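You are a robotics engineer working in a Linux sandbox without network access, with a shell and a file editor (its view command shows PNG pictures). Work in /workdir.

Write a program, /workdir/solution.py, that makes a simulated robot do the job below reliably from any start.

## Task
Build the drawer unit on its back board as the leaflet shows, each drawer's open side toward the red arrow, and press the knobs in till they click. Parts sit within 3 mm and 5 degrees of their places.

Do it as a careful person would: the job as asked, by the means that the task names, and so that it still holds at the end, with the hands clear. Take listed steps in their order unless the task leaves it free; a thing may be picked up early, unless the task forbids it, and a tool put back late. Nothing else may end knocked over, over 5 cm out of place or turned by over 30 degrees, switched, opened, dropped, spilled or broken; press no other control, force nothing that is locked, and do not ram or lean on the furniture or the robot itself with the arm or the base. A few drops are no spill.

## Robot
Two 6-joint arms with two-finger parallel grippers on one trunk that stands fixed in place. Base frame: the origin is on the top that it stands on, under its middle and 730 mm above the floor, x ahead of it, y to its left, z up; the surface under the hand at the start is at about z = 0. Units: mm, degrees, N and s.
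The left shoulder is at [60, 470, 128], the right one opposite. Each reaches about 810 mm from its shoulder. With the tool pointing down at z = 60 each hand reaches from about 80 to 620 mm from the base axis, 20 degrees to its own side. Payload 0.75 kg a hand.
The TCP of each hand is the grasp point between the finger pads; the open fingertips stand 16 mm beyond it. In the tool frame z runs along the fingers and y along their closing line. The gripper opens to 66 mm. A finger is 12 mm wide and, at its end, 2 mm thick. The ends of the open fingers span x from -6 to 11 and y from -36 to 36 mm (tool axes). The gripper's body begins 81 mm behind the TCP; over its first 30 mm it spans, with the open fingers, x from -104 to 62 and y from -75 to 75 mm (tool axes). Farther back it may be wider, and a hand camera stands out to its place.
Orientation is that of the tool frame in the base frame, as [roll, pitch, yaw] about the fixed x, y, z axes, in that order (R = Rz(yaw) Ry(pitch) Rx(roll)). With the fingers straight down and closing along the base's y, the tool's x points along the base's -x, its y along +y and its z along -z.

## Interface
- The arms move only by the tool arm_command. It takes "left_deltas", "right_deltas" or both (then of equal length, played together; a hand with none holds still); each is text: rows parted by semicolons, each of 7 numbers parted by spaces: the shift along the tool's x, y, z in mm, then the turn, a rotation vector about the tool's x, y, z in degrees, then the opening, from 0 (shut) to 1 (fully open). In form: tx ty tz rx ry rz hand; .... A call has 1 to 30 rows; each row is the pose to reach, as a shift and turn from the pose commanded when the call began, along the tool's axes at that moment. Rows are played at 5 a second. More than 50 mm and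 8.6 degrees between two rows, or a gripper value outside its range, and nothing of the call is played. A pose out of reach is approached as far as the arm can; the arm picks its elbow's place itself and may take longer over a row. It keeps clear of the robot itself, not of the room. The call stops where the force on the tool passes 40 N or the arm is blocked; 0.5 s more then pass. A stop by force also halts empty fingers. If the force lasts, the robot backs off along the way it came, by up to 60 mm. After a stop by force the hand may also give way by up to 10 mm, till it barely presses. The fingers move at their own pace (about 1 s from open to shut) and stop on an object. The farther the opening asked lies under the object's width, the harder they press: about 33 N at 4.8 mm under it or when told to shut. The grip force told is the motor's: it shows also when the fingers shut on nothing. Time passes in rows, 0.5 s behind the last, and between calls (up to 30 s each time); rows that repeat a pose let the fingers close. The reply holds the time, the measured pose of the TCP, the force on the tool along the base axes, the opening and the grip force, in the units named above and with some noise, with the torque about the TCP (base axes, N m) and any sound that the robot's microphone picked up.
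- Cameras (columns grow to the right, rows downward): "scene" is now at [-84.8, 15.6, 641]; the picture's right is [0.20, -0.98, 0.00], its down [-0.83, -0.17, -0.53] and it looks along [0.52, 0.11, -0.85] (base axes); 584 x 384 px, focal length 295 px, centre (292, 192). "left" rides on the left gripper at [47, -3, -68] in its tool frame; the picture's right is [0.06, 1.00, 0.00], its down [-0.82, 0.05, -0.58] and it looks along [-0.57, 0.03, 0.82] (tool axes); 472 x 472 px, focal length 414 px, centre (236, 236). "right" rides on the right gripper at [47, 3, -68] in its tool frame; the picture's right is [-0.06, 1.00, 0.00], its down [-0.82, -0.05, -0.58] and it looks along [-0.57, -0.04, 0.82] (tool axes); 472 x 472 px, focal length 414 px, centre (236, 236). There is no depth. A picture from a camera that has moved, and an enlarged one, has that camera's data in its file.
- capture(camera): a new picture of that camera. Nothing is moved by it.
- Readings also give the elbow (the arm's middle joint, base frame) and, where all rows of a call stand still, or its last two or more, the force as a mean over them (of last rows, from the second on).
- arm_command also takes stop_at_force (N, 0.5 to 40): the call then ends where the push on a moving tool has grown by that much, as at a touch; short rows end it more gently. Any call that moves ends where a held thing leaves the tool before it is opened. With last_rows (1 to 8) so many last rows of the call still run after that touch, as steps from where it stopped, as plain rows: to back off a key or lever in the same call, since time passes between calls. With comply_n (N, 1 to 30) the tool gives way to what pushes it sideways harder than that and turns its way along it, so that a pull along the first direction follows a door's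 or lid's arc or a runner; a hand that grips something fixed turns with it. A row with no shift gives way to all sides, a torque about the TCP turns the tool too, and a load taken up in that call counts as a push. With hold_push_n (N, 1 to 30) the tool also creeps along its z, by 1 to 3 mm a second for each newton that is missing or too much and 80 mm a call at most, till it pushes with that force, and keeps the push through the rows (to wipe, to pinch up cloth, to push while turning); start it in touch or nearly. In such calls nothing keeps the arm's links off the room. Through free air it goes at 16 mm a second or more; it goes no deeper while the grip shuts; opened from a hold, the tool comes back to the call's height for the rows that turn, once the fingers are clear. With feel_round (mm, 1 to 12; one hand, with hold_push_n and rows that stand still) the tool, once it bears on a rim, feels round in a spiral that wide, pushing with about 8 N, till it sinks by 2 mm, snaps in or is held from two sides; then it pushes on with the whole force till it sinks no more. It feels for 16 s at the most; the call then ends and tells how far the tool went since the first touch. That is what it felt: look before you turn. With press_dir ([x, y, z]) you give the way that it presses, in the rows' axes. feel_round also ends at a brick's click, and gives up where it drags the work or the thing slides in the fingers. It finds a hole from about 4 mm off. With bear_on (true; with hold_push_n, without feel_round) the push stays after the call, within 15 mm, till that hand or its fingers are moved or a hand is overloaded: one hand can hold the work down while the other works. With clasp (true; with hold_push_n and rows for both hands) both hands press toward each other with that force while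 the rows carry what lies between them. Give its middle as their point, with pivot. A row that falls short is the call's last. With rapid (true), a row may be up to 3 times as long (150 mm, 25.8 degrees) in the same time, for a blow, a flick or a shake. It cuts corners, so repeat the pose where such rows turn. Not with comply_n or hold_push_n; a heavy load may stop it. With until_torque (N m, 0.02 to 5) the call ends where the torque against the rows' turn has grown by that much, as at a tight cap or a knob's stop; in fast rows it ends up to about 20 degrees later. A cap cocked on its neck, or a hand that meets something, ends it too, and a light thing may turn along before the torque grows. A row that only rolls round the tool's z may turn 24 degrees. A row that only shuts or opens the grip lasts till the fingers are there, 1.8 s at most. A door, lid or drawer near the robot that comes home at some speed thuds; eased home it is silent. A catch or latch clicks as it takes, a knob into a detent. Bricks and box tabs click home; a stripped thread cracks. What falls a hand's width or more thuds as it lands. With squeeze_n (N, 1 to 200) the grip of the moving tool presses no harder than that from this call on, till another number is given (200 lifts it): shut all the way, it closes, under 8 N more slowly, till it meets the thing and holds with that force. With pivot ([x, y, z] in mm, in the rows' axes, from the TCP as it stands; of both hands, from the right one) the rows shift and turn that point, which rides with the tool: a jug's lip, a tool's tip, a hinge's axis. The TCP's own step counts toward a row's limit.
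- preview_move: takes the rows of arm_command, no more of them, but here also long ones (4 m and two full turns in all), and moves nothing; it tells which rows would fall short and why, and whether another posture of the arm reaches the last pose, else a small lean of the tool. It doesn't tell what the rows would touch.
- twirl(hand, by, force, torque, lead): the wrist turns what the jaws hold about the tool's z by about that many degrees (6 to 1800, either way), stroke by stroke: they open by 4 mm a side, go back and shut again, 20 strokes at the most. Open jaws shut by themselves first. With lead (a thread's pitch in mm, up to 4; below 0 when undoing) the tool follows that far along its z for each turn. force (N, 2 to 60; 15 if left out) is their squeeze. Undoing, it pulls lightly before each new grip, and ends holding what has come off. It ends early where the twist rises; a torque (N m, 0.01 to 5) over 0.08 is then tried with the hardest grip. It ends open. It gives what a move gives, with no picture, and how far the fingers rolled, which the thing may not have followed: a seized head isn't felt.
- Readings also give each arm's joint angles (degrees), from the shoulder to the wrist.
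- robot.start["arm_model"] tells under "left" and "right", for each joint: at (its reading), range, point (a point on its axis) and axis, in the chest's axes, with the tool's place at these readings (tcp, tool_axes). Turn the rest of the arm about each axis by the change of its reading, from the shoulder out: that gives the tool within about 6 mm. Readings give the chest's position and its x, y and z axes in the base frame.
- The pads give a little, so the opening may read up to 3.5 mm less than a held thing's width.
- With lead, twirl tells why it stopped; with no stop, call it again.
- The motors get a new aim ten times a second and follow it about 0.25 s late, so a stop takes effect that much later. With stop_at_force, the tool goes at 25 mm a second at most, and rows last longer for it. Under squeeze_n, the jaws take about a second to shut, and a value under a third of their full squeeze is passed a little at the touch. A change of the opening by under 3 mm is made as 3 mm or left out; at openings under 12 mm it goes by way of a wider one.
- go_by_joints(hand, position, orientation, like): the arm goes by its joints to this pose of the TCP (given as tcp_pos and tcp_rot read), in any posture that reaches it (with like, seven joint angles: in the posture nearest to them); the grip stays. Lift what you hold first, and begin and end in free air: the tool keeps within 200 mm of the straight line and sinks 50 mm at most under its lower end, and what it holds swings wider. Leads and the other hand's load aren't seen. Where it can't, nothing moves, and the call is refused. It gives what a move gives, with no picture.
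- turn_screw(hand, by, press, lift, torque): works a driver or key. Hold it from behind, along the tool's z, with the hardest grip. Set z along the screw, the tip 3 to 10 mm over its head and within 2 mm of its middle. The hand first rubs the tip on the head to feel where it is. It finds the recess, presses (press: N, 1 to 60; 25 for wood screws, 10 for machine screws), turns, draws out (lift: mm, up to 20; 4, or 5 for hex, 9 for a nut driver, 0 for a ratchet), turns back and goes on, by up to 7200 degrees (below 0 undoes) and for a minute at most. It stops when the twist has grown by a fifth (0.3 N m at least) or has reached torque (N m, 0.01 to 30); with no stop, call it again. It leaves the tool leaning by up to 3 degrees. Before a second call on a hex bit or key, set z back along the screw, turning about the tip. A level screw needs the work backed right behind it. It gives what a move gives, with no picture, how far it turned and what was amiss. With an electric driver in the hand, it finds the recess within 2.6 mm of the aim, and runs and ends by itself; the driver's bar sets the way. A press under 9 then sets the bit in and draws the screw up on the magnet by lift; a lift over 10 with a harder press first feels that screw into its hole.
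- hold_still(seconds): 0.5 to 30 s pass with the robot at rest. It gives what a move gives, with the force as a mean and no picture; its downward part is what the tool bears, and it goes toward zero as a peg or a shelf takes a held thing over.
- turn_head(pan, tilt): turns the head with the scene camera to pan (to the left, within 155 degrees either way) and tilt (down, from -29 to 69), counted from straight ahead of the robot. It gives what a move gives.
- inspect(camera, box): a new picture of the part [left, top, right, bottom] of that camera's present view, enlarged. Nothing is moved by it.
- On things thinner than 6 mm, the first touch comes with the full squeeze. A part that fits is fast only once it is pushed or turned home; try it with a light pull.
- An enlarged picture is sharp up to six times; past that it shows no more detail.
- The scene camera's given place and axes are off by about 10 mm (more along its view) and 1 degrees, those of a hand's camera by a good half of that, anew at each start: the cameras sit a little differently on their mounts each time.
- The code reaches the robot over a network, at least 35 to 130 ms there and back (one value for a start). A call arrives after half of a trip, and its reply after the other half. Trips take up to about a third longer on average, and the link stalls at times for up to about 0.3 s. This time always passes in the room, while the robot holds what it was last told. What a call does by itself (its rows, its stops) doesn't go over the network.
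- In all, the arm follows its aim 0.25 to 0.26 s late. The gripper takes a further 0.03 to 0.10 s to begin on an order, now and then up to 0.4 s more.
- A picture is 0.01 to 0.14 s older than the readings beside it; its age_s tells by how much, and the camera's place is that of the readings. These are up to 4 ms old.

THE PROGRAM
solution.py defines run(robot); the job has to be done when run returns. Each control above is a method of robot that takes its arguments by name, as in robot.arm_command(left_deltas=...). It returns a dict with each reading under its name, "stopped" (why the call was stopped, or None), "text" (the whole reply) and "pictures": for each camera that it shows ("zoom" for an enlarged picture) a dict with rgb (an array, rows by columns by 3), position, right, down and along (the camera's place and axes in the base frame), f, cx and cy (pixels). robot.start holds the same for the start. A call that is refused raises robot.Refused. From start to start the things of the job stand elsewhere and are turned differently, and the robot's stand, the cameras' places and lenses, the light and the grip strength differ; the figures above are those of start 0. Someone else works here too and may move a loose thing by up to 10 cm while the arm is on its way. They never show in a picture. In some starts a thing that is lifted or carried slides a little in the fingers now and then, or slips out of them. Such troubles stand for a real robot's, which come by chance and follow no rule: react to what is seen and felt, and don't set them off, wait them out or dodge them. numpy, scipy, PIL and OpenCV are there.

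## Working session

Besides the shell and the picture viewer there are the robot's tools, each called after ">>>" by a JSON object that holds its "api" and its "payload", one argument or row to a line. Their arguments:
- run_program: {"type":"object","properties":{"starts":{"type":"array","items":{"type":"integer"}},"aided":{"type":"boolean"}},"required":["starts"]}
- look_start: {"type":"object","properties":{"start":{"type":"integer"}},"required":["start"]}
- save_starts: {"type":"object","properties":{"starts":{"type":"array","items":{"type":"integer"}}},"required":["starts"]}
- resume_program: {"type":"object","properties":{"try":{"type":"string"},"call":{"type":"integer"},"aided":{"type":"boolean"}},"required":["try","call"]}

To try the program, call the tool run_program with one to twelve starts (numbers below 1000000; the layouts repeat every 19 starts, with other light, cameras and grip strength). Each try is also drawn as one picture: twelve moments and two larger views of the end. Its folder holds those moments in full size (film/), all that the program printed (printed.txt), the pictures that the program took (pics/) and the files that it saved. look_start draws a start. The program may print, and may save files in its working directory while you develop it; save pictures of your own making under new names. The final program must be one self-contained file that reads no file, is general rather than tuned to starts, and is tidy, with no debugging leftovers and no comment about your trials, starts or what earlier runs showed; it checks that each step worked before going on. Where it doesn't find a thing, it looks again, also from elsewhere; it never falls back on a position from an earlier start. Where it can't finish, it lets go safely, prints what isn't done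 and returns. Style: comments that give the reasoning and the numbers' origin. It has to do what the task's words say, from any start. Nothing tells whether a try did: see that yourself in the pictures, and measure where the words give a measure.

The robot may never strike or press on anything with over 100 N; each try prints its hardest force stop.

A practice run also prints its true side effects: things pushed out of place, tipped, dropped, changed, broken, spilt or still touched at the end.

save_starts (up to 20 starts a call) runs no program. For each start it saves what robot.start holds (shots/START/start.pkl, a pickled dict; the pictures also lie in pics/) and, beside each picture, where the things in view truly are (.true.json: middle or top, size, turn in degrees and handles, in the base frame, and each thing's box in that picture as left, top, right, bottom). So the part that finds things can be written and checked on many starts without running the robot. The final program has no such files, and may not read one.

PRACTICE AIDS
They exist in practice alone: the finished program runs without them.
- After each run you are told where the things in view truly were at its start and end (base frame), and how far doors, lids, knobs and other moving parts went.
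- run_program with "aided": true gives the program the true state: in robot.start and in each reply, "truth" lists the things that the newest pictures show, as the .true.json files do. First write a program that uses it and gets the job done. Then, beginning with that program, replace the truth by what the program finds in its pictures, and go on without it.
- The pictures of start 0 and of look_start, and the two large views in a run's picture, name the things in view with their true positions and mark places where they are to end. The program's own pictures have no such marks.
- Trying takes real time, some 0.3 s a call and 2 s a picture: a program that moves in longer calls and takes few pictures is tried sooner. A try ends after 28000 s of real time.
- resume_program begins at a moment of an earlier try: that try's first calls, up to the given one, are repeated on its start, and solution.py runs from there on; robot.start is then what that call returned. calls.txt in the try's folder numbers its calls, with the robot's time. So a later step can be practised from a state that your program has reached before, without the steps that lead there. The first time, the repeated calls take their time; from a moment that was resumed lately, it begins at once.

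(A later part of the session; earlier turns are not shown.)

```bash
cd /workdir && cat src/a_geom.py src/b_shapes.py
```

```text
from collections import Counter, namedtuple
from contextlib import suppress
from functools import lru_cache
from itertools import product

import numpy as np
import cv2
from scipy.ndimage import gaussian_filter1d
from scipy.optimize import least_squares
from scipy.spatial.transform import Rotation

# ---------------------------------------------------------------- poses
# A pose is a 4 x 4 matrix; lengths are in mm, angles in degrees.


def pose(position=(0, 0, 0), rotation=np.eye(3)):
    T = np.eye(4)
    T[:3, :3], T[:3, 3] = rotation, position
    return T


def shift(x=0.0, y=0.0, z=0.0):
    return pose((x, y, z))


def turn(x=0.0, y=0.0, z=0.0):
    """The pose of a rotation vector."""
    return pose(rotation=cv2.Rodrigues(np.radians([x, y, z]))[0])


def inv(T):
    return pose(-T[:3, :3].T @ T[:3, 3], T[:3, :3].T)


def apply(T, points):
    return np.asarray(points, float) @ T[:3, :3].T + T[:3, 3]


def to_step(T):
    """Shift and rotation vector of a pose, as six numbers."""
    return np.r_[T[:3, 3], Rotation.from_matrix(T[:3, :3]).as_rotvec(degrees=True)]


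def from_step(step):
    return shift(*step[:3]) @ turn(*step[3:])


def unit(v):
    v = np.asarray(v, float)
    return v / np.maximum(np.linalg.norm(v, axis=-1, keepdims=True), 1e-12)


def wrap(angle):
    return (angle + 180.0) % 360.0 - 180.0


def heading(T):
    return np.degrees(np.arctan2(T[1, 0], T[0, 0]))


def lean(T):
    """How far the z axis of a pose stands off the vertical."""
    return np.degrees(np.arccos(np.clip(T[2, 2], -1, 1)))


def flat(x, y, yaw, z=0.0):
    return shift(x, y, z) @ turn(z=yaw)


DOWN = turn(y=180)      # the tool pointing down, its camera looking along the base's x


# ---------------------------------------------------------------- the kit's shapes
class Shape:
    """The edges that a camera can see of a thing, and boxes that stand for its bulk."""

    def __init__(self):
        self.samples = np.zeros((0, 13))    # point, direction, the two faces' normals, rounding (-1: smooth)
        self.boxes = []

    def edge(self, a, b, first, second, rounding=0.0, margin=1.2, spacing=1.5):
        a, b = np.array(a, float), np.array(b, float)
        length = np.linalg.norm(b - a)
        margin = min(margin, 0.35 * length)
        along = np.linspace(margin, length - margin, max(5, int(length / spacing)))
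        rest = np.r_[unit(b - a), first, second, rounding]
        rows = np.c_[a + along[:, None] * rest[:3], np.tile(rest, (len(along), 1))]
        self.samples = np.r_[self.samples, rows]
        return self

    def prism(self, outline, low, high, frame=np.eye(4), rounding=0.0):
        """The edges of an anticlockwise outline, drawn out along the frame's z."""
        corners = np.array(outline, float)
        sides = unit(np.roll(corners, -1, 0) - corners)
        normals = np.c_[sides[:, 1], -sides[:, 0], 0 * sides[:, 0]] @ frame[:3, :3].T
        for i, (a, b) in enumerate(zip(corners, np.roll(corners, -1, 0))):
            for z, up in ((low, -1), (high, 1)):
                self.edge(apply(frame, [*a, z]), apply(frame, [*b, z]), normals[i], up * frame[:3, 2], rounding)
            if sides[i - 1, 0] * sides[i, 1] > sides[i - 1, 1] * sides[i, 0]:       # an outer corner
                self.edge(apply(frame, [*a, low]), apply(frame, [*a, high]), normals[i - 1], normals[i], rounding)
        return self

    def mark(self, outline, z):
        """A figure that is painted on a face that looks up."""
        for a, b in zip(outline, outline[1:] + outline[:1]):
            self.edge([*a, z], [*b, z], UP, UP, margin=0.8, spacing=1.0)
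        return self

    def ring(self, x, y, z, radius, count=24):
        angles = np.radians(np.arange(count) * 360 / count)
        out, zero = np.c_[np.cos(angles), np.sin(angles), 0 * angles], np.zeros((count, 1))
        rows = np.c_[[x, y, z] + radius * out, np.cross(UP, out), zero + UP, zero + UP, zero]
        self.samples = np.r_[self.samples, rows]
        return self

    def lathe(self, profile, count=36):
        """A body turned about z from (radius, z) corners. Its lengthwise edges count only as outlines."""
        corners = np.array(profile, float)
        sides = unit(np.diff(corners, axis=0))
        normals = np.r_[[-UP], np.c_[sides[:, 1], 0 * sides[:, 1], -sides[:, 0]], [UP]]
        points = np.c_[corners[:, 0], 0 * corners[:, 0], corners[:, 1]]
        section, before, after = Shape(), turn(z=-180 / count), turn(z=180 / count)
        for k, point in enumerate(points):
            if k and sides[k - 1, 1] > 0:
                section.edge(points[k - 1], point, apply(before, normals[k]), apply(after, normals[k]), -1, 0.5, 0.8)
            if np.cross(normals[k + 1], normals[k])[1] > 0:     # an outer corner
                section.samples = np.r_[section.samples, [[*point, 0, 1, 0, *normals[k], *normals[k + 1], 0]]]
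        for k in range(count):
            turned = apply(turn(z=k * 360 / count), section.samples[:, :12].reshape(-1, 3)).reshape(-1, 12)
            self.samples = np.r_[self.samples, np.c_[turned, section.samples[:, 12]]]
        return self

    def box(self, low, high):
        self.boxes.append(np.sort(np.array([low, high], float), axis=0))
        return self

    def block(self, x, y, low, high):
        return self.prism(rectangle(x, y), low, high, rounding=0.6).box([-x, -y, low], [x, y, high])

    def add(self, shape, T=np.eye(4)):
        """Takes in a shape that stands square to this one."""
        directions = (shape.samples[:, 3:12].reshape(-1, 3) @ T[:3, :3].T).reshape(-1, 9)
        self.samples = np.r_[self.samples, np.c_[apply(T, shape.samples[:, :3]), directions, shape.samples[:, 12]]]
        for box in shape.boxes:
            self.box(*apply(T, box))
        return self

    @lru_cache(maxsize=None)
    def corners(self):
        return np.array([[box[i, 0], box[j, 1], box[k, 2]] for box in self.boxes for i, j, k in np.ndindex(2, 2, 2)])

    @lru_cache(maxsize=None)
    def extents(self):
        """The middles and half sizes, as columns, of a box round the whole and then of each box."""
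        boxes = np.array([[self.corners().min(0), self.corners().max(0)], *self.boxes])[..., None]
        return boxes.mean(1), np.ptp(boxes, axis=1) / 2

    @lru_cache(maxsize=None)
    def cloud(self, spacing=12.0):
        """Points all over the boxes' faces."""
        points = []
        for low, high in self.boxes:
            counts = np.ceil((high - low) / spacing).astype(int)
            grid = np.indices(counts + 1).reshape(3, -1).T / counts
            points.append(low + (high - low) * grid[((grid == 0) | (grid == 1)).any(1)])
        return np.concatenate(points)


def rectangle(x, y, middle=(0, 0)):
    return [(middle[0] + i * x, middle[1] + j * y) for i, j in ((-1, -1), (1, -1), (1, 1), (-1, 1))]


UP = np.array([0.0, 0.0, 1.0])

# All sizes were measured on the kit's parts in enlarged pictures. The unit's frame lies on the back
# board's upper face, in the middle between the grooves: x along the cross boards, y toward the arrow.
BACK_THICK, GROOVE_DEPTH, WALL_TOP = 18.0, 8.0, 75.0
SIDE_X, CROSS_Y, DIVIDER_X = 99.0, 57.0, 32.0
PLAY = 0.25             # on each side of a board in its groove


def back_board_shape():
    shape = Shape().prism(rectangle(115, 92.5, (0, 12.5)), -BACK_THICK, 0, rounding=0.6)
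    inner, outer, end = SIDE_X - 6 - PLAY, SIDE_X + 6 + PLAY, 71 + PLAY
    near, far = CROSS_Y - 6 - PLAY, CROSS_Y + 6 + PLAY
    for s in (1, -1):
        shape.edge([s * outer, -end, 0], [s * outer, end, 0], UP, [-s, 0, 0])
        shape.edge([s * inner, -near, 0], [s * inner, near, 0], UP, [s, 0, 0])
        shape.edge([-inner, s * near, 0], [inner, s * near, 0], UP, [0, s, 0])
        shape.edge([-inner, s * far, 0], [inner, s * far, 0], UP, [0, -s, 0])
        for t in (1, -1):
            shape.edge([s * inner, t * end, 0], [s * outer, t * end, 0], UP, [0, -t, 0])
            shape.edge([s * inner, t * far, 0], [s * inner, t * end, 0], UP, [s, 0, 0])
        shape.box([s * outer, -80, -GROOVE_DEPTH], [s * 115, 105, 0])
        shape.box([-inner, s * far, -GROOVE_DEPTH], [inner, s * end, 0])
    shape.box([-115, end, -GROOVE_DEPTH], [115, 105, 0]).box([-115, -80, -GROOVE_DEPTH], [115, -end, 0])
    shape.box([-inner, -near, -GROOVE_DEPTH], [inner, near, 0])
    shape.box([-115, -80, -BACK_THICK], [115, 105, -GROOVE_DEPTH])
    return shape.mark([(-17.3, 76.5), (17.3, 76.5), (0, 97.7)], 0)


# A board's frame lies in the middle of its lower edge: x along it, z up, its grooves on the side of +y.
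def grooved_shape(length, grooves):
    outline = [(-length / 2, -6), (length / 2, -6), (length / 2, 6)]
    for middle, width in sorted(grooves, reverse=True):
        a, b = middle + width / 2 + PLAY, middle - width / 2 - PLAY
        outline += [(a, 6), (a, 2.25), (b, 2.25), (b, 6)]
    shape = Shape().prism(outline + [(-length / 2, 6)], 0, 83, rounding=0.6)
    ends = [p[0] for p in outline[2:] if p[1] == 6] + [-length / 2]
    for a, b in zip(ends[::2], ends[1::2]):
        shape.box([a, 2.25, 0], [b, 6, 83])
    return shape.box([-length / 2, -6, 0], [length / 2, 2.25, 83])


def divider_shape(length, slots, from_top):
    """A 6 mm board with slots through half its height."""
    half, lower, upper, shape = length / 2, [], [], Shape()
    cuts = [x + s * (3 + PLAY) for x in slots for s in (-1, 1)]
    for a, b in zip(cuts[::2], cuts[1::2]):
        if from_top:
            upper = [(b, 75), (b, 37.25), (a, 37.25), (a, 75)] + upper
        else:
            lower += [(a, 0), (a, 37.75), (b, 37.75), (b, 0)]
    for a, b in zip([-half] + cuts[1::2], cuts[::2] + [half]):
        shape.box([a, -3, 0], [b, 3, 75])
    shape.box([-half, -3, 0 if from_top else 37.75], [half, 3, 37.25 if from_top else 75])
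    outline = [(-half, 0)] + lower + [(half, 0), (half, 75)] + upper + [(-half, 75)]
    return shape.prism(outline, -3, 3, turn(x=90), rounding=0.6)


BACK_BOARD = back_board_shape()
SIDE_BOARD = grooved_shape(142, [(-CROSS_Y, 12), (0, 6), (CROSS_Y, 12)])
CROSS_BOARD = grooved_shape(193, [(-DIVIDER_X, 6), (DIVIDER_X, 6)])
LONG_DIVIDER = divider_shape(193, [-DIVIDER_X, DIVIDER_X], True)
SHORT_DIVIDER = divider_shape(109, [0], False)

# The rack holds the boards upright, 8 mm above the table and 41 mm apart.
RACK_ORDER = [("short divider", SHORT_DIVIDER)] * 2 + [("long divider", LONG_DIVIDER)] \
    + [("cross board", CROSS_BOARD)] * 2 + [("side board", SIDE_BOARD)] * 2
RACK_PLACES = [flat(41 * (k - 3), 0, -90, 8) for k in range(7)]
RACK = Shape()
for (_, board), place in zip(RACK_ORDER, RACK_PLACES):
    RACK.add(board, place)
RAIL_TOP, SLOT_DEPTH = 26.0, 18.0
RAILS = Shape()
SLOT_WALLS = [place[0, 3] + s * (board.corners()[:, 1].max() + 0.4) for (_, board), place in zip(RACK_ORDER, RACK_PLACES) for s in (-1, 1)]
for y in (-35, 35):
    RAILS.box([-145, y - 11, 0], [145, y + 11, 8])
    for a, b in zip([-145] + SLOT_WALLS[1::2], SLOT_WALLS[::2] + [145]):
        RAILS.mark(rectangle((b - a) / 2, 11, ((a + b) / 2, y)), RAIL_TOP).box([a, y - 11, 8], [b, y + 11, RAIL_TOP])

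# A drawer stands on its back, with its front up; its label and its open side lie toward +y.
FRONT_LOW, FRONT_TOP, HOLE_Y = 75.5, 88.5, -5.0
DRAWER_FRONT = Shape().mark(rectangle(30.3, 25.3), FRONT_TOP).mark(rectangle(16.5, 4.05, (0, 16.65)), FRONT_TOP) \
    .ring(0, HOLE_Y, FRONT_TOP, 5.1)
DRAWER = Shape().block(28.5, 23.5, 0, FRONT_LOW).block(30.5, 25.5, FRONT_LOW, FRONT_TOP) \
    .mark(rectangle(16.5, 4.05, (0, 16.65)), FRONT_TOP).ring(0, HOLE_Y, FRONT_TOP, 5.1) \
    .add(Shape().mark(rectangle(23.5, 35.25, (0, -40.25)), 23.5), turn(x=-90))        # the rim of its 5 mm walls

# A knob's frame lies at the tip of its 8 mm peg, z toward its head.
PEG, KNOB_TOP, KNOB_RADIUS = 8.0, 26.0, 9.0
KNOB = Shape().lathe([(3, 0), (4, 1), (4, 8), (6, 8), (5, 14), (8, 14), (9, 15), (9, 24), (7, 26)]) \
    .box([-6.3, -6.3, 15], [6.3, 6.3, 25]).box([-8.3, -3.4, 15], [8.3, 3.4, 25]).box([-3.4, -8.3, 15], [3.4, 8.3, 25]) \
    .box([-2.8, -2.8, 1], [2.8, 2.8, 15])
LYING = shift(z=KNOB_RADIUS) @ turn(y=-90) @ shift(z=-13)       # a knob on its side, its peg toward +x
KNOB_ABOUT_NECK = Shape().add(KNOB, shift(z=-15))

# In N, from the volumes of the wood and the brass.
WEIGHTS = {"side board": 0.65, "cross board": 0.85, "long divider": 0.4, "short divider": 0.2, "drawer": 0.6, "knob": 0.3}

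# What stands about: the knobs' strip, the tray of the kit next door, a leaflet for each and the cameras' pole.
STRIP = Shape().block(145, 16, 0, 17)
for k in range(6):
    STRIP.ring(50 * k - 125, 0, 17, 5.2)
TRAY = Shape().block(130, 55, 0, 23).box([-120, -45, 23], [120, 45, 42])
NEXT_DOOR = Shape().box([-125, -600, 0], [135, -95, 75])        # the rest of that kit, in its tray's frame
LEAFLET_LEAN = turn(y=30)
LEAFLET = Shape().prism(rectangle(0.5, 211, (0.5, 0)), 0, 305).box([0, -211, 0], [1, 211, 305])
POLE = Shape().box([-48, -48, 0], [48, 48, 20])
for z in range(0, 400, 80):         # it leans back to the head's axis, 160 mm behind its foot
    POLE.box([-45 - 0.27 * z, -25, z], [25 - 0.27 * z, 25, z + 80])


class Thing:
    def __init__(self, name, shape, T, colour=None, fallen=False):
        self.name, self.shape, self.T, self.colour, self.fallen = name, shape, T, colour, fallen

    @property
    def corners(self):
        return apply(self.T, self.shape.corners())


class Wall(Thing):
    """A side board in its groove: it goes with the unit, but leans outward at a touch."""

    def __init__(self, unit, place):
        self.unit, self.place = unit, place
        super().__init__("wall", SIDE_BOARD, self.seat)

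    @property
    def seat(self):
        return self.unit.T @ self.place

    @property
    def T(self):
        return self.seat @ turn(x=self.lean)

    @T.setter
    def T(self, T):
        self.lean = to_step(inv(self.seat) @ T)[3]
```

```bash
cd /workdir && cat src/c_vision.py
```

```text
# ---------------------------------------------------------------- fitting shapes to pictures
class View:
    """A picture and the pose of its camera (x to the right, y down, z along the view)."""

    def __init__(self, picture, T=None):
        self.rgb = np.ascontiguousarray(picture["rgb"][..., :3]).astype(np.float32)
        self.size = np.array(self.rgb.shape[1::-1])
        self.f, self.centre = picture["f"], np.array([picture["cx"], picture["cy"]])
        u, _, vt = np.linalg.svd(np.c_[picture["right"], picture["down"], picture["along"]])
        self.given = pose(picture["position"], u @ vt)
        self.T = self.given if T is None else T
        self.maps, self.heed = {}, 1.0      # heed: the pixels in which a search may use edges

    def pixels(self, local):
        return local[..., :2] / np.maximum(local[..., 2:], 1.0) * self.f + self.centre

    def project(self, points):
        return self.pixels(apply(inv(self.T), points))

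    def on_level(self, pixel, z):
        """The point at height z that a pixel shows."""
        ray = self.T[:3, :3] @ np.r_[(np.asarray(pixel) - self.centre) / self.f, 1]
        return self.T[:3, 3] + ray * (z - self.T[2, 3]) / ray[2]

    def shows(self, pixels, margin=0.0):
        return ((pixels > margin) & (pixels < self.size - margin)).all(-1)

    def colours(self, pixels):
        at = (np.atleast_2d(pixels).reshape(-1, np.shape(pixels)[-2] if np.ndim(pixels) > 1 else 1, 2) - 0.5)
        at = at.astype(np.float32)
        found = cv2.remap(self.rgb, at[..., 0], at[..., 1], cv2.INTER_CUBIC, borderMode=cv2.BORDER_REPLICATE)
        return found.reshape(np.shape(pixels)[:-1] + (3,))

    def edge_maps(self, blur):
        """For 12 directions: near 1 on an edge across that direction, falling off within `blur` pixels."""
        if blur not in self.maps:
            smooth = cv2.GaussianBlur(self.rgb, (0, 0), 0.8)
            gx, gy = (cv2.Sobel(smooth, cv2.CV_32F, i, 1 - i) / 8 for i in (1, 0))
            xx, xy, yy = (gx * gx).sum(2), (gx * gy).sum(2), (gy * gy).sum(2)
            strength, angle = np.sqrt(xx + yy), 0.5 * np.arctan2(2 * xy, xx - yy)
            strength = np.clip((strength - 3) / 12, 0, 1) * self.heed       # grain stays under 3 levels a pixel
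            maps = [strength * np.cos(angle - k * np.pi / 12) ** 16 for k in range(12)]
            self.maps[blur] = np.array([cv2.GaussianBlur(m.astype(np.float32), (0, 0), blur) for m in maps])
        return self.maps[blur]


def shrunk(picture, f):
    """The picture, scaled down if its focal length is over f."""
    scale = min(1.0, f / picture["f"])
    rgb = cv2.resize(np.ascontiguousarray(picture["rgb"]), None, fx=scale, fy=scale, interpolation=cv2.INTER_AREA)
    return dict(picture, rgb=rgb, **{key: picture[key] * scale for key in ("f", "cx", "cy")})


def hidden(points, eye, things):
    """Which of the points lie behind a box of the things, as seen from the eye."""
    behind = np.zeros(len(points), bool)
    for thing in things:
        local = inv(thing.T)
        start = apply(local, points)
        step = apply(local, eye) - start
        step[abs(step) < 1e-9] = 1e-9
        boxes = np.reshape(thing.shape.boxes, (-1, 2, 1, 3))
        a, b = (boxes[:, 0] - start) / step, (boxes[:, 1] - start) / step
        behind |= (np.maximum(np.minimum(a, b).max(2), 0) < np.minimum(np.maximum(a, b).min(2), 1)).any(0)
    return behind


def visible_edges(view, camera, shape, T, others=(), spacing=3.0):
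    """Points and directions (in the shape's frame) of the edges that the camera sees of a shape at T."""
    relative = inv(camera) @ T
    eye = inv(relative)[:3, 3]
    point, along, first, second, rounding = np.split(shape.samples, [3, 6, 9, 12], axis=1)
    sight = unit(eye - point)
    facing = np.c_[(first * sight).sum(1), (second * sight).sum(1)]
    # A rounded edge shows where the line of sight grazes it, or, between two faces in view, at its middle.
    between = unit(first + second)
    grazing = unit(np.cross(along, sight))
    grazing *= np.sign((grazing * between).sum(1, keepdims=True))
    outline = facing.min(1, keepdims=True) < 0
    seen = point + np.maximum(rounding, 0) * (np.where(outline, grazing, between) - first - second)
    local = apply(relative, seen)
    keep = np.where(rounding < 0, outline & (facing.max(1, keepdims=True) > 0), facing.max(1, keepdims=True) > 0.04)[:, 0]
    keep &= (local[:, 2] > 15) & view.shows(view.pixels(local), 4)
    keep &= np.linalg.norm(np.cross(along, sight), axis=1) > 0.15
    index = np.flatnonzero(keep)
    cells = np.floor(view.pixels(local[index]) / spacing).astype(int)
    index = index[np.unique(cells[:, 0] * 4096 + cells[:, 1], return_index=True)[1]]
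    clear = apply(T, point[index] + 0.15 * between[index] + 0.3 * sight[index])
    index = index[~hidden(clear, camera[:3, 3], [Thing("", shape, T), *others])]
    return seen[index], along[index]


def edges_of(view, things, others, spacing):
    """Points and directions, in the base frame, of the edges that a view shows of some things."""
    edges = [visible_edges(view, view.T, t.shape, t.T, [o for o in things + others if o is not t], spacing) for t in things]
    return (np.concatenate([apply(t.T, points) for t, (points, _) in zip(things, edges)]),
            np.concatenate([along @ t.T[:3, :3].T for t, (_, along) in zip(things, edges)]))


def image_normals(view, relative, points, along):
    pixels = view.pixels(apply(relative, points))
    tangent = unit(view.pixels(apply(relative, points + 0.1 * along)) - pixels)
    return pixels, np.c_[-tangent[:, 1], tangent[:, 0]]


def find_edges(view, pixels, normals, reach):
    """How far along each normal the nearest good edge lies, and its contrast (0 where there is none)."""
    if not len(pixels):
        return np.zeros((2, 0))
    steps, reach = np.arange(-np.ceil(reach.max()) - 2.5, np.ceil(reach.max()) + 2.6, 0.5), reach[:, None]
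    line = pixels[:, None] + steps[:, None] * normals[:, None]
    sideways = np.c_[normals[:, 1], -normals[:, 0]][:, None]
    profile = sum(view.colours(line + k * sideways) for k in (-1.2, 0, 1.2)) / 3
    slope = np.linalg.norm(gaussian_filter1d(profile, 1.4, axis=1, order=1), axis=2) * 2
    peak = np.zeros(slope.shape, bool)
    peak[:, 1:-1] = (slope[:, 1:-1] >= slope[:, :-2]) & (slope[:, 1:-1] > slope[:, 2:])
    merit = np.sqrt(slope) * peak * (abs(steps) <= reach) * np.exp(-0.5 * (steps / reach) ** 2)
    rows, best = np.arange(len(pixels)), np.clip(merit.argmax(1), 1, len(steps) - 2)
    before, top, after = (slope[rows, best + k] for k in (-1, 0, 1))
    offset = steps[best] + 0.25 * (before - after) / np.minimum(before - 2 * top + after, -1e-6)
    return offset, np.where((merit[rows, best] > 0) & (top > 6), top, 0.0)


class Fit:
    """Finds the numbers x that lay shapes on the edges in pictures.

    links: (view, shape, place, others), where place(x) gives the camera's and the shape's pose.
    spread: how far each number is expected to lie from 0.
    """

    def __init__(self, links, spread, reaches=(6, 4, 2.5, 1.5), start=None):
        self.links, self.spread = links, np.array(spread, float)
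        self.x = np.zeros(len(spread)) if start is None else np.array(start, float)
        for reach in reaches:
            self.match(reach)
            for _ in range(3):
                self.improve(max(0.35, reach / 4))
        self.match(reaches[-1])
        on_edge = [abs(miss) < 0.8 for miss in np.split(self.misses(self.x), np.cumsum([len(m[0]) for m in self.matches])[:-1])]
        self.hits = np.array([each.sum() for each in on_edge])
        self.share = self.hits.sum() / max(1, self.expected.sum())
        # To choose between fits: edges found count for a fit, and edges missed against it.
        self.merit = np.concatenate([m[4][each] for m, each in zip(self.matches, on_edge)]).sum() - 0.6 * self.votes

    def match(self, reach):
        self.matches, self.expected, self.votes = [], np.zeros(len(self.links), int), 0.0
        for k, (view, shape, place, others) in enumerate(self.links):
            camera, T = place(self.x)
            points, along = visible_edges(view, camera, shape, T, others)
            pixels, normals = image_normals(view, inv(camera) @ T, points, along)
            # The shapes are true to about a third of a millimetre, which is more than a pixel close to a camera.
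            coarse = np.maximum(0.35 * view.f / apply(inv(camera) @ T, points)[:, 2], 1.0)
            offset, contrast = find_edges(view, pixels, normals, np.maximum(reach, 1.5 * coarse))
            # The points of one straight edge share their error, so together they count as 12 at the most.
            lines = np.round(np.c_[9 * along, np.cross(points, along) / 3]) @ 101.0 ** np.arange(6)
            _, line, counts = np.unique(lines, return_inverse=True, return_counts=True)
            votes, good = 1 / (1 + counts[line] / 12), contrast > 0
            self.expected[k], self.votes = len(points), self.votes + votes.sum()
            self.matches.append((points[good], (pixels + offset[:, None] * normals)[good],
                                 (normals / coarse[:, None])[good], np.minimum(contrast[good] / 25, 1.0), votes[good]))

    def misses(self, x):
        result = []
        for (view, _, place, _), (points, pixels, normals, *_) in zip(self.links, self.matches):
            camera, T = place(x)
            result.append(((view.pixels(apply(inv(camera) @ T, points)) - pixels) * normals).sum(1))
        return np.concatenate(result)

    def improve(self, tolerance):
        miss = self.misses(self.x)
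        slopes = np.stack([(self.misses(self.x + 1e-3 * e) - miss) / 1e-3 for e in np.eye(len(self.x))], 1)
        # An edge of good contrast is found to about 0.8 pixels.
        weight = np.concatenate([m[3] * m[4] for m in self.matches]) / (1 + (miss / tolerance) ** 2) / 0.8 ** 2
        self.covariance = np.linalg.inv((slopes.T * weight) @ slopes + np.diag(self.spread ** -2))
        self.x = self.x - self.covariance @ ((slopes.T * weight) @ miss + self.x / self.spread ** 2)


def edge_scores(view, relatives, points, along, blur):
    """The mean edge strength under a shape's points, for each of many poses in the camera's frame."""
    maps, relatives, scores = view.edge_maps(blur), np.asarray(relatives, np.float32), []
    ends = np.r_[np.c_[points, np.ones(len(points))], np.c_[along, np.zeros(len(points))]].T.astype(np.float32)
    for part in np.array_split(relatives, 1 + len(relatives) // 400):
        (x, dx), (y, dy), (z, dz) = (np.hsplit(part[:, k] @ ends, 2) for k in range(3))
        x, y = x / np.maximum(z, 1), y / np.maximum(z, 1)
        direction = (np.arctan2(dx - x * dz, y * dz - dy) * np.float32(12 / np.pi) + 24.5).astype(np.int32) % 12
        column, row = ((v * np.float32(view.f) + np.float32(c)).astype(np.int32) for v, c in zip((x, y), view.centre))
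        inside = (column > 0) & (column < view.size[0]) & (row > 0) & (row < view.size[1])
        scores.append((maps.take((direction * view.size[1] + row) * view.size[0] + column, mode="clip") * inside).mean(1))
    return np.concatenate(scores)


def scan(view, shape, poses, offsets, step, in_all=False):
    """How well a shape falls on edges, for each of some poses with each of many offsets that lie `step` apart.

    in_all: not the mean over its edges but the sum, so that a pose that shows few of them has no advantage.
    """
    pixel = np.linalg.norm(poses[0][:3, 3] - view.T[:3, 3]) / view.f
    blur = float(np.clip(round(0.6 * step / pixel), 1, 6))
    scores = np.zeros((len(poses), len(offsets)))
    for k, each in enumerate(poses):
        points, along = visible_edges(view, view.T, shape, each, (), 2 * blur)
        relatives = np.tile(inv(view.T) @ each, (len(offsets), 1, 1))
        relatives[:, :3, 3] += offsets @ view.T[:3, :3]
        if len(points) and len(offsets):
            scores[k] = edge_scores(view, relatives, points[::1 + len(points) // 90], along[::1 + len(points) // 90], blur)
            scores[k] *= len(points) * (blur * pixel) ** 2 if in_all else 1
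    return scores


def search(view, shape, T, reach, yaws, step, count=1, apart=40.0):
    """The poses, shifted from T by up to reach along x and y and turned by the yaws, that best fall on edges."""
    offsets = np.mgrid[-reach[0]:reach[0] + 1:step, -reach[1]:reach[1] + 1:step, :1].reshape(3, -1).T
    offsets = offsets[view.shows(view.project(T[:3, 3] + offsets))]
    turned, found = [slid(T, 0, 0, yaw) for yaw in yaws], []
    scores = scan(view, shape, turned, offsets, step)
    while len(found) < count and scores.size and scores.max() > 0:
        k, best = np.unravel_index(scores.argmax(), scores.shape)
        found.append(shift(*offsets[best]) @ turned[k])
        scores[:, np.linalg.norm(offsets - offsets[best], axis=1) < apart] = 0
    return found


def likeliest(views, thing, poses, others, count=4):
    """Those of many poses near a thing's own that best fall on edges in the views, and that differ by 5 mm or more."""
    poses, scores, found = np.asarray(poses), np.zeros(len(poses)), []
    for view in views:
        points, along = visible_edges(view, view.T, thing.shape, thing.T, others, 6)
        if len(points) > 10:
            sparse = slice(None, None, 1 + len(points) // 150)
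            score = edge_scores(view, inv(view.T) @ poses, points[sparse], along[sparse], 4.0)
            scores += (score - score.mean()) / (score.std() + 1e-9)
    corners = poses[:, :3] @ np.insert(thing.shape.corners(), 3, 1, axis=1).T
    while len(found) < count and scores.max() > -np.inf:
        found.append(poses[scores.argmax()])
        scores[abs(corners - corners[scores.argmax()]).max((1, 2)) < 5] = -np.inf
    return found


def likeliest_shifts(view, things, others, count=3):
    """The shifts of a camera, by up to 10 mm each way and 4 mm apart, after which the things' edges best fall on edges."""
    points, along = edges_of(view, things, others, 5)
    offsets, sparse, found = np.mgrid[-10:11, -10:11, -10:11].reshape(3, -1).T, slice(None, None, 1 + len(points) // 200), []
    relatives = np.tile(inv(view.T), (len(offsets), 1, 1))
    relatives[:, :3, 3] -= offsets @ view.T[:3, :3]
    scores = edge_scores(view, relatives, points[sparse], along[sparse], 2.0)
    for _ in range(count):
        found.append(offsets[scores.argmax()])
        scores[np.linalg.norm(offsets - found[-1], axis=1) < 4] = 0
    return found


def slid(T, x, y, yaw):
    """A pose moved over the table, and turned about the vertical through its own origin."""
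    return pose(T[:3, 3] + [x, y, 0], (turn(z=yaw) @ T)[:3, :3])


def settle(view, shape, T, others=(), reaches=(5, 3, 2, 1.5)):
    """Slides a shape over the table onto the edges near it; gives the share of its edges found, and its pose."""
    fit = Fit([(view, shape, lambda x: (view.T, slid(T, *x)), others)], [8, 8, 10], reaches)
    return fit.share * (fit.hits[0] >= 12), slid(T, *fit.x)


def aim_view(view, things, others, reach):
    """The camera poses, up to `reach` pixels off the view's own, from which the things' edges best fall on edges."""
    points, along = edges_of(view, things, others, 8)
    if len(points) < 20:
        return []
    step, sparse = reach / 22, slice(None, None, 1 + len(points) // 200)
    # Turning the camera stands in for shifting it sideways, too; the roll and the distance are off in proportion.
    trials = np.mgrid[-22:23, -22:23, -3:4, -1:2].reshape(4, -1).T
    relatives = np.tile(np.eye(4), (len(trials), 1, 1))
    relatives[:, :3, :3] = Rotation.from_rotvec(trials[:, :3] * [1, 1, 3.5] * step / view.f).as_matrix()
    relatives[:, 2, 3] = trials[:, 3] * 3 * step
    relatives = relatives @ inv(view.T)
    scores, found = edge_scores(view, relatives, points[sparse], along[sparse], max(2.0, round(0.7 * step))), []
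    for _ in range(3):
        found.append(inv(relatives[scores.argmax()]))
        scores[abs(trials - trials[scores.argmax()])[:, :2].max(1) < 3] = 0
    return found


def blobs(mask, least):
    """Middle, area and mask of each patch of a mask."""
    count, labels, stats, middles = cv2.connectedComponentsWithStats(mask.astype(np.uint8))
    return [(middles[i] + 0.5, stats[i, 4], labels == i) for i in range(1, count) if stats[i, 4] >= least]
```

```bash
cd /workdir && cat src/d_arm.py
```

```text
# ---------------------------------------------------------------- one arm
JOINTS = [0, 1, 3, 4, 5, 6]         # of the seven readings, the third never moves
# The joints' servo, measured by comparing commands with readings: degrees of give for each N m, degrees of sag for
# each N m of the arm's own weight, and the degrees by which friction holds a joint back. The shoulder's friction
# grows with its load, and is greater on the way up.
GIVE = np.array([0.3, 0.46, 0.28, 1.1, 0.7, 4.0])
SAG = np.array([0.0, -0.175, -0.105, -0.7, -0.3, 0.0])
FRICTION = np.array([0.16, 0.51, 0.44, 0.15, 0.23, 0.22])
LOADED_FRICTION = np.array([0.0, 0.08, 0.0, 0.0, 0.0, 0.0])
SKEW = np.array([0.0, -0.2, 0.0, 0.0, 0.0, 0.0])
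FULL_OPENING = 66.0
TIP = 16.0                          # the fingertips beyond the TCP
PAD = np.array([4.5, 0.0, TIP])     # the middle of their ends
FRONT_TIP = np.array([9.0, 0.0, TIP])     # their corner on the camera's side
WRIST = (0.0, 0.0, -199.7)          # where the wrist's axes meet, by the arm's model
WAIST_LIMIT = 77.0                  # turned farther inward, preview_move says that an arm would meet the robot's body
FULL_STRETCH = 597.0                # shoulder to wrist: the links' 306 and 300 mm with the elbow still bent by 20 degrees


def finger_shape(opening):
    """The fingers' outlines as the hand's camera sees them, in the tool's frame (triangulated in its pictures)."""
    shape, to_camera = Shape(), unit([1, 0, -1])
    for s in (1, -1):
        def at(x, y, z):
            return [x, s * (y + opening / 2), z]
        shape.edge(at(10, 0, TIP), at(-1.1, -0.1, 15.8), to_camera, to_camera, spacing=0.5)
        shape.edge(at(-1.1, -0.1, 15.8), at(-17.45, 4.5, -30), to_camera, to_camera, spacing=1)
        shape.edge(at(8.9, 1.44, TIP), at(15.76, 18.03, -20), to_camera, to_camera, spacing=0.6)
    return shape


@lru_cache(maxsize=None)
def hand_shape(opening, camera=False):
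    """Boxes round the fingers, which widen toward their roots, and round the gripper's body."""
    shape = Shape()
    for s in (1, -1):
        for z in np.arange(TIP, -60, -6.0):
            back = TIP - z + 6
            shape.box([-1.5 - 0.36 * back, s * (opening / 2 + 0.09 * (back - 6)), z],
                      [10 + 0.2 * back, s * (opening / 2 + min(2 + 0.46 * back, 23)), z - 6])
    if camera:
        shape.box([25, -26, -56], [68, 26, -115])
    return shape.box([-25, -78, -62], [25, 78, -112]).box([-104, -35, -81], [25, 35, -190])


LINK = Shape().box([-34, -34, 0], [34, 34, 300])        # the upper arm and the forearm, with their motors


class Arm:
    """Knows where a hand truly is, and what to command to bring it somewhere."""

    def __init__(self, side, start):
        model, chest = start["arm_model"][side], np.array(start["chest position"])
        self.side = side
        self.zero, self.limits = np.array(model["at"])[JOINTS], np.array(model["range"])[JOINTS]
        self.limits = self.limits + [4.0, -4.0]
        self.limits[0, 1] = WAIST_LIMIT - 0.8       # commands run ahead of the joint by up to that much
        self.points, self.axes = np.array(model["point"])[JOINTS] + chest, unit(np.array(model["axis"])[JOINTS])
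        self.home = pose(model["tcp"] + chest, Rotation.from_matrix(np.array(model["tool_axes"]).T).as_matrix())
        self.offsets = np.zeros(6)          # true joint angles less their readings
        self.base = np.eye(4)               # the robot in the frame of the things, which is the scene camera's reckoning
        self.trim = np.eye(4)               # the same, as the last picture showed it for the place where it was taken
        self.aim, self.command = None, None     # the last command, as joint angles and as the pose that the robot keeps
        self.aim_opening, self.held, self.span = FULL_OPENING, None, 0.0        # span: the held thing's width at the pads
        self.sightings, self.finger_fits, self.looked = [], [], False
        self.read(start, lost=True)
        self.given_mount = inv(self.reading) @ View(start["pictures"][side]).given
        self.mount = self.given_mount       # the camera in the tool's frame

    def chain(self, q):
        """The tool's pose, and a point and the axis of each joint."""
        R, p, points, axes = np.eye(3), np.zeros(3), [], []
        turns = Rotation.from_rotvec(self.axes * np.radians(q - self.zero)[:, None]).as_matrix()
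        for point, axis, turned in zip(self.points, self.axes, turns):
            points.append(R @ point + p)
            axes.append(R @ axis)
            R = R @ turned
            p = points[-1] - R @ point
        return pose(p, R) @ self.home, np.array(points), np.array(axes)

    def toward(self, q, goal):
        """How the tool moves with the joints (base axes), and how far it is from a goal."""
        T, points, axes = self.chain(q)
        twist = np.degrees(cv2.Rodrigues(goal[:3, :3] @ T[:3, :3].T)[0].ravel())
        return np.r_[np.radians(np.cross(axes, T[:3, 3] - points)).T, axes.T], np.r_[goal[:3, 3] - T[:3, 3], twist]

    def solve(self, goal, q, margin=0.0):
        """The joint readings near q at which the tool is truly at the goal, or None."""
        q, goal = q + self.offsets, inv(self.trim) @ goal
        for _ in range(25):
            slopes, miss = self.toward(q, goal)
            if abs(miss).max() < 0.003:
                q = q - self.offsets
                inside = (q > self.limits[:, 0] + margin).all() and (q < self.limits[:, 1] - margin).all()
                return q if inside else None
            step = np.linalg.solve(slopes.T @ slopes + 1e-5 * np.eye(6), slopes.T @ miss)
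            q = q + step * min(1.0, 25 / abs(step).max())
        return None

    def stretch(self, goal):
        return np.linalg.norm(apply(goal, WRIST) - self.shoulder)

    def waist(self, goal):
        x, y, _ = apply(inv(self.base) @ goal, WRIST) - self.points[1]
        return self.axes[0, 2] * np.degrees(np.arctan2(y, x)) - self.offsets[0]

    def in_range(self, goal):
        """Whether the wrist can be where a tool pose needs it, with a little to spare for corrections."""
        return self.stretch(goal) < FULL_STRETCH - 4 and self.waist(goal) < WAIST_LIMIT - 1.8

    def awkwardness(self, q, goal):
        """0 for an easy posture; it rises toward each limit, so that a hold that is a little off still leaves a way."""
        # The waist turned in, the wrist's roll and bend at their ends, its axes in line, the hand folded onto the shoulder.
        spare = min((WAIST_LIMIT - 1.8 - q[0]) / 4, (168 - abs(q[5])) / 24, (self.limits[4, 1] - 2 - q[4]) / 8,
                    (abs(q[4]) - 12) / 14, (150 - q[2]) / 12)
        return np.inf if spare < 0 else 14 * max(0, 1 - spare) + 0.4 * max(0, self.stretch(goal) - 540)

    def reach(self, goal):
        """Joint readings for a tool pose, with the elbow up and the wrist bent down; None if out of reach."""
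        if self.stretch(goal) > FULL_STRETCH:
            return None
        q = np.array([self.waist(goal), 10, 80, 0, 90, 0])
        q[5] = np.sign(self.axes[5] @ self.home[:3, 2]) * heading(inv(self.chain(q)[0]) @ goal)
        q = self.solve(goal, q, margin=-180)
        return None if q is None else self.solve(goal, np.r_[q[:5], wrap(q[5])])

    def moments(self, q):
        """The N m on each joint from the arm's own weight, and from a newton that hangs in the fingers."""
        T, p, axes = self.chain(q)
        middles = [p[1] + 0.7 * (p[2] - p[1]), (p[2] + p[3]) / 2, (p[3] + p[4]) / 2, p[4], apply(T, [-10, 0, -115]), apply(T, [0, 0, 30])]
        levers = np.triu((np.cross(UP, np.array(middles) - p[:, None]) * axes[:, None]).sum(2), -1) / 1000
        return levers[:, :5] @ [7.7, 3.1, 4.0, 1.1, 5.9], levers[:, 5]      # N, as usual for an arm of this size

    def aim_for(self, q, lead=0.0):
        """The command that brings the joints to q. lead: 1 or -1 for a joint on its way up or down, 0 for one at rest."""
        own, hanging = self.moments(q)
        weight = WEIGHTS[self.held.name] if self.held else 0.0
        return q + SAG * own - GIVE * hanging * weight + SKEW + (FRICTION + LOADED_FRICTION * abs(own)) * lead

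    def read(self, reply, lost=False):
        """Takes in a reply. After a stop the robot's own commanded pose is lost and has to be reckoned anew."""
        key = self.side + "_"
        self.reading = pose(reply[key + "tcp_pos"], Rotation.from_euler("xyz", reply[key + "tcp_rot"], True).as_matrix())
        self.force, self.opening = np.array(reply[key + "contact_force"]), reply[key + "grip_width"]
        # The joints are told to 0.1 degrees only; the tool's position, told to 0.1 mm, refines them.
        q = np.array(reply[key + "joint angles"])[JOINTS]
        slopes, miss = self.toward(q, self.reading)
        self.q = q + np.linalg.solve(slopes.T @ slopes + np.eye(6), slopes.T @ miss)
        # The force told is what the motors strain against, so it shows how far the command lies ahead.
        _, points, axes = self.chain(self.q)
        strain = (axes * (np.cross(points[4] - points, self.force) / 1000 + reply[key + "torque"])).sum(1)
        aim = self.q + SAG * self.moments(self.q)[0] - GIVE * strain
        self.aim, guess = aim if lost else self.aim, self.chain(aim)[0]
        self.guesses = 1 if lost else min(self.guesses + 1, 25)         # a running mean evens out their noise
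        self.command = guess if lost else self.command @ from_step(to_step(inv(self.command) @ guess) / self.guesses)

    def tool_at(self, q):
        return self.trim @ self.chain(q + self.offsets)[0]

    @property
    def tool(self):
        return self.tool_at(self.q)

    @property
    def shoulder(self):
        return apply(self.base, self.points[1])

    def body(self, q, opening, camera=True):
        """The hand, the forearm and the upper arm at some joint readings."""
        T, points, axes = self.chain(q + self.offsets)
        parts = [Thing("hand", hand_shape(round(opening), camera), self.trim @ T)]
        for start, end in ((points[4], points[2]), (points[2], points[1])):
            along = unit(end - start)
            parts.append(Thing("link", LINK, self.trim @ pose(start, np.c_[np.cross(axes[2], along), axes[2], along])))
        return parts

    @property
    def blinds(self):
        """What of the arm may be in a camera's way."""
        return self.body(self.q, self.opening, camera=False)

    @property
    def load(self):
        """The held thing where it is now."""
        return Thing(self.held.name, self.held.shape, self.tool @ self.held.T, self.held.colour)

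    def path(self, goals, q=None, pace=1.0, rows=1):
        """Joint readings, a row apart, along straight lines through the goals; None if out of reach."""
        q = self.q if q is None else q
        here, path = self.tool_at(q), []
        for goal in goals:
            shifting = goal[:3, 3] - here[:3, 3]
            turning = to_step(inv(here) @ goal)[3:]
            # Well inside the 50 mm and 8.6 degrees that a row may take, to leave room for easing in and out.
            count = max(rows, int(np.ceil(max(np.linalg.norm(shifting) / 36, np.linalg.norm(turning) / 6.2) / pace)))
            for k in range(1, count + 1):
                part = k / count - 0.2 * np.sin(2 * np.pi * k / count) / (2 * np.pi)
                last, q = q, self.solve(shift(*(part * shifting)) @ here @ turn(*(part * turning)), q)
                if q is None or abs(q - last).max() > 20:
                    return None
                path.append(q)
            here = goal
        return path

    def swing(self, goal, hump):
        """A path by the joints to the readings `goal`; it begins and ends with the shoulder's lift by `hump` degrees."""
        def along(count):
            parts = np.arange(1, count + 1) / count
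            ways, lifts = (parts - ease * np.sin(2 * np.pi * parts) / (2 * np.pi) for ease in (0.7 if hump else 0.3, 0.3))
            return [self.q + way * (goal - self.q) + hump * np.sin(np.pi * lift) * np.array([0, -1, 0, 0, 1, 0])
                    for way, lift in zip(ways, lifts)]
        trial = along(12)
        return along(max(2, int(np.ceil(13 * max(self.row_share(a, b) for a, b in zip([self.q] + trial, trial))))))

    def row_share(self, a, b):
        """The step between two joint readings, in rows of the largest size allowed."""
        step = to_step(inv(self.chain(a)[0]) @ self.chain(b)[0])
        return max(np.linalg.norm(step[:3]) / 47, np.linalg.norm(step[3:]) / 8.2)

    def pressing_path(self, steps):
        """A path through (tool pose, force, its point, rows): the soft joints are sent as far ahead as gives that force."""
        q, ahead, path = self.q, np.zeros(6), []
        for goal, force, point, rows in steps:
            part = self.path([goal], q, rows=rows)
            if part is None:
                return None
            q = part[-1]
            _, points, axes = self.chain(q + self.offsets)
            before, ahead = ahead, GIVE * (axes * np.cross(apply(inv(self.base), point) - points, force)).sum(1) / 1000
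            path += [each + before + (ahead - before) * (k + 1) / len(part) for k, each in enumerate(part)]
        return path

    def aims(self, path, settle=True):
        """Joint commands for a path: each joint is led by its friction, then left without strain so as not to creep."""
        aims, lead = [], np.zeros(6)
        for before, q in zip([self.q] + path, path):
            lead = np.clip(lead + (q - before) / 0.06, -1, 1)
            aims.append(self.aim_for(q, lead))
        return aims + [aims[-1]] * 3 + [self.aim_for(path[-1])] if settle else aims

    def spaced(self, aims):
        """The same commands, with more between those that lie too far apart for one row."""
        spaced = []
        for last, aim in zip([self.aim] + aims, aims):
            spaced += list(np.linspace(last, aim, 2 + int(self.row_share(last, aim) + (0 if spaced else 0.3)))[1:])
        return spaced

    def rows(self, aims):
        """The text of rows for joint commands; the last of them becomes the commanded pose."""
        poses = [self.chain(aim)[0] for aim in aims]
        steps = [to_step(inv(self.command) @ T) for T in poses]
        self.aim, self.command = aims[-1], poses[-1]
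        return ";".join(" ".join("%.3f" % v for v in [*step, self.aim_opening / FULL_OPENING]) for step in steps)
```

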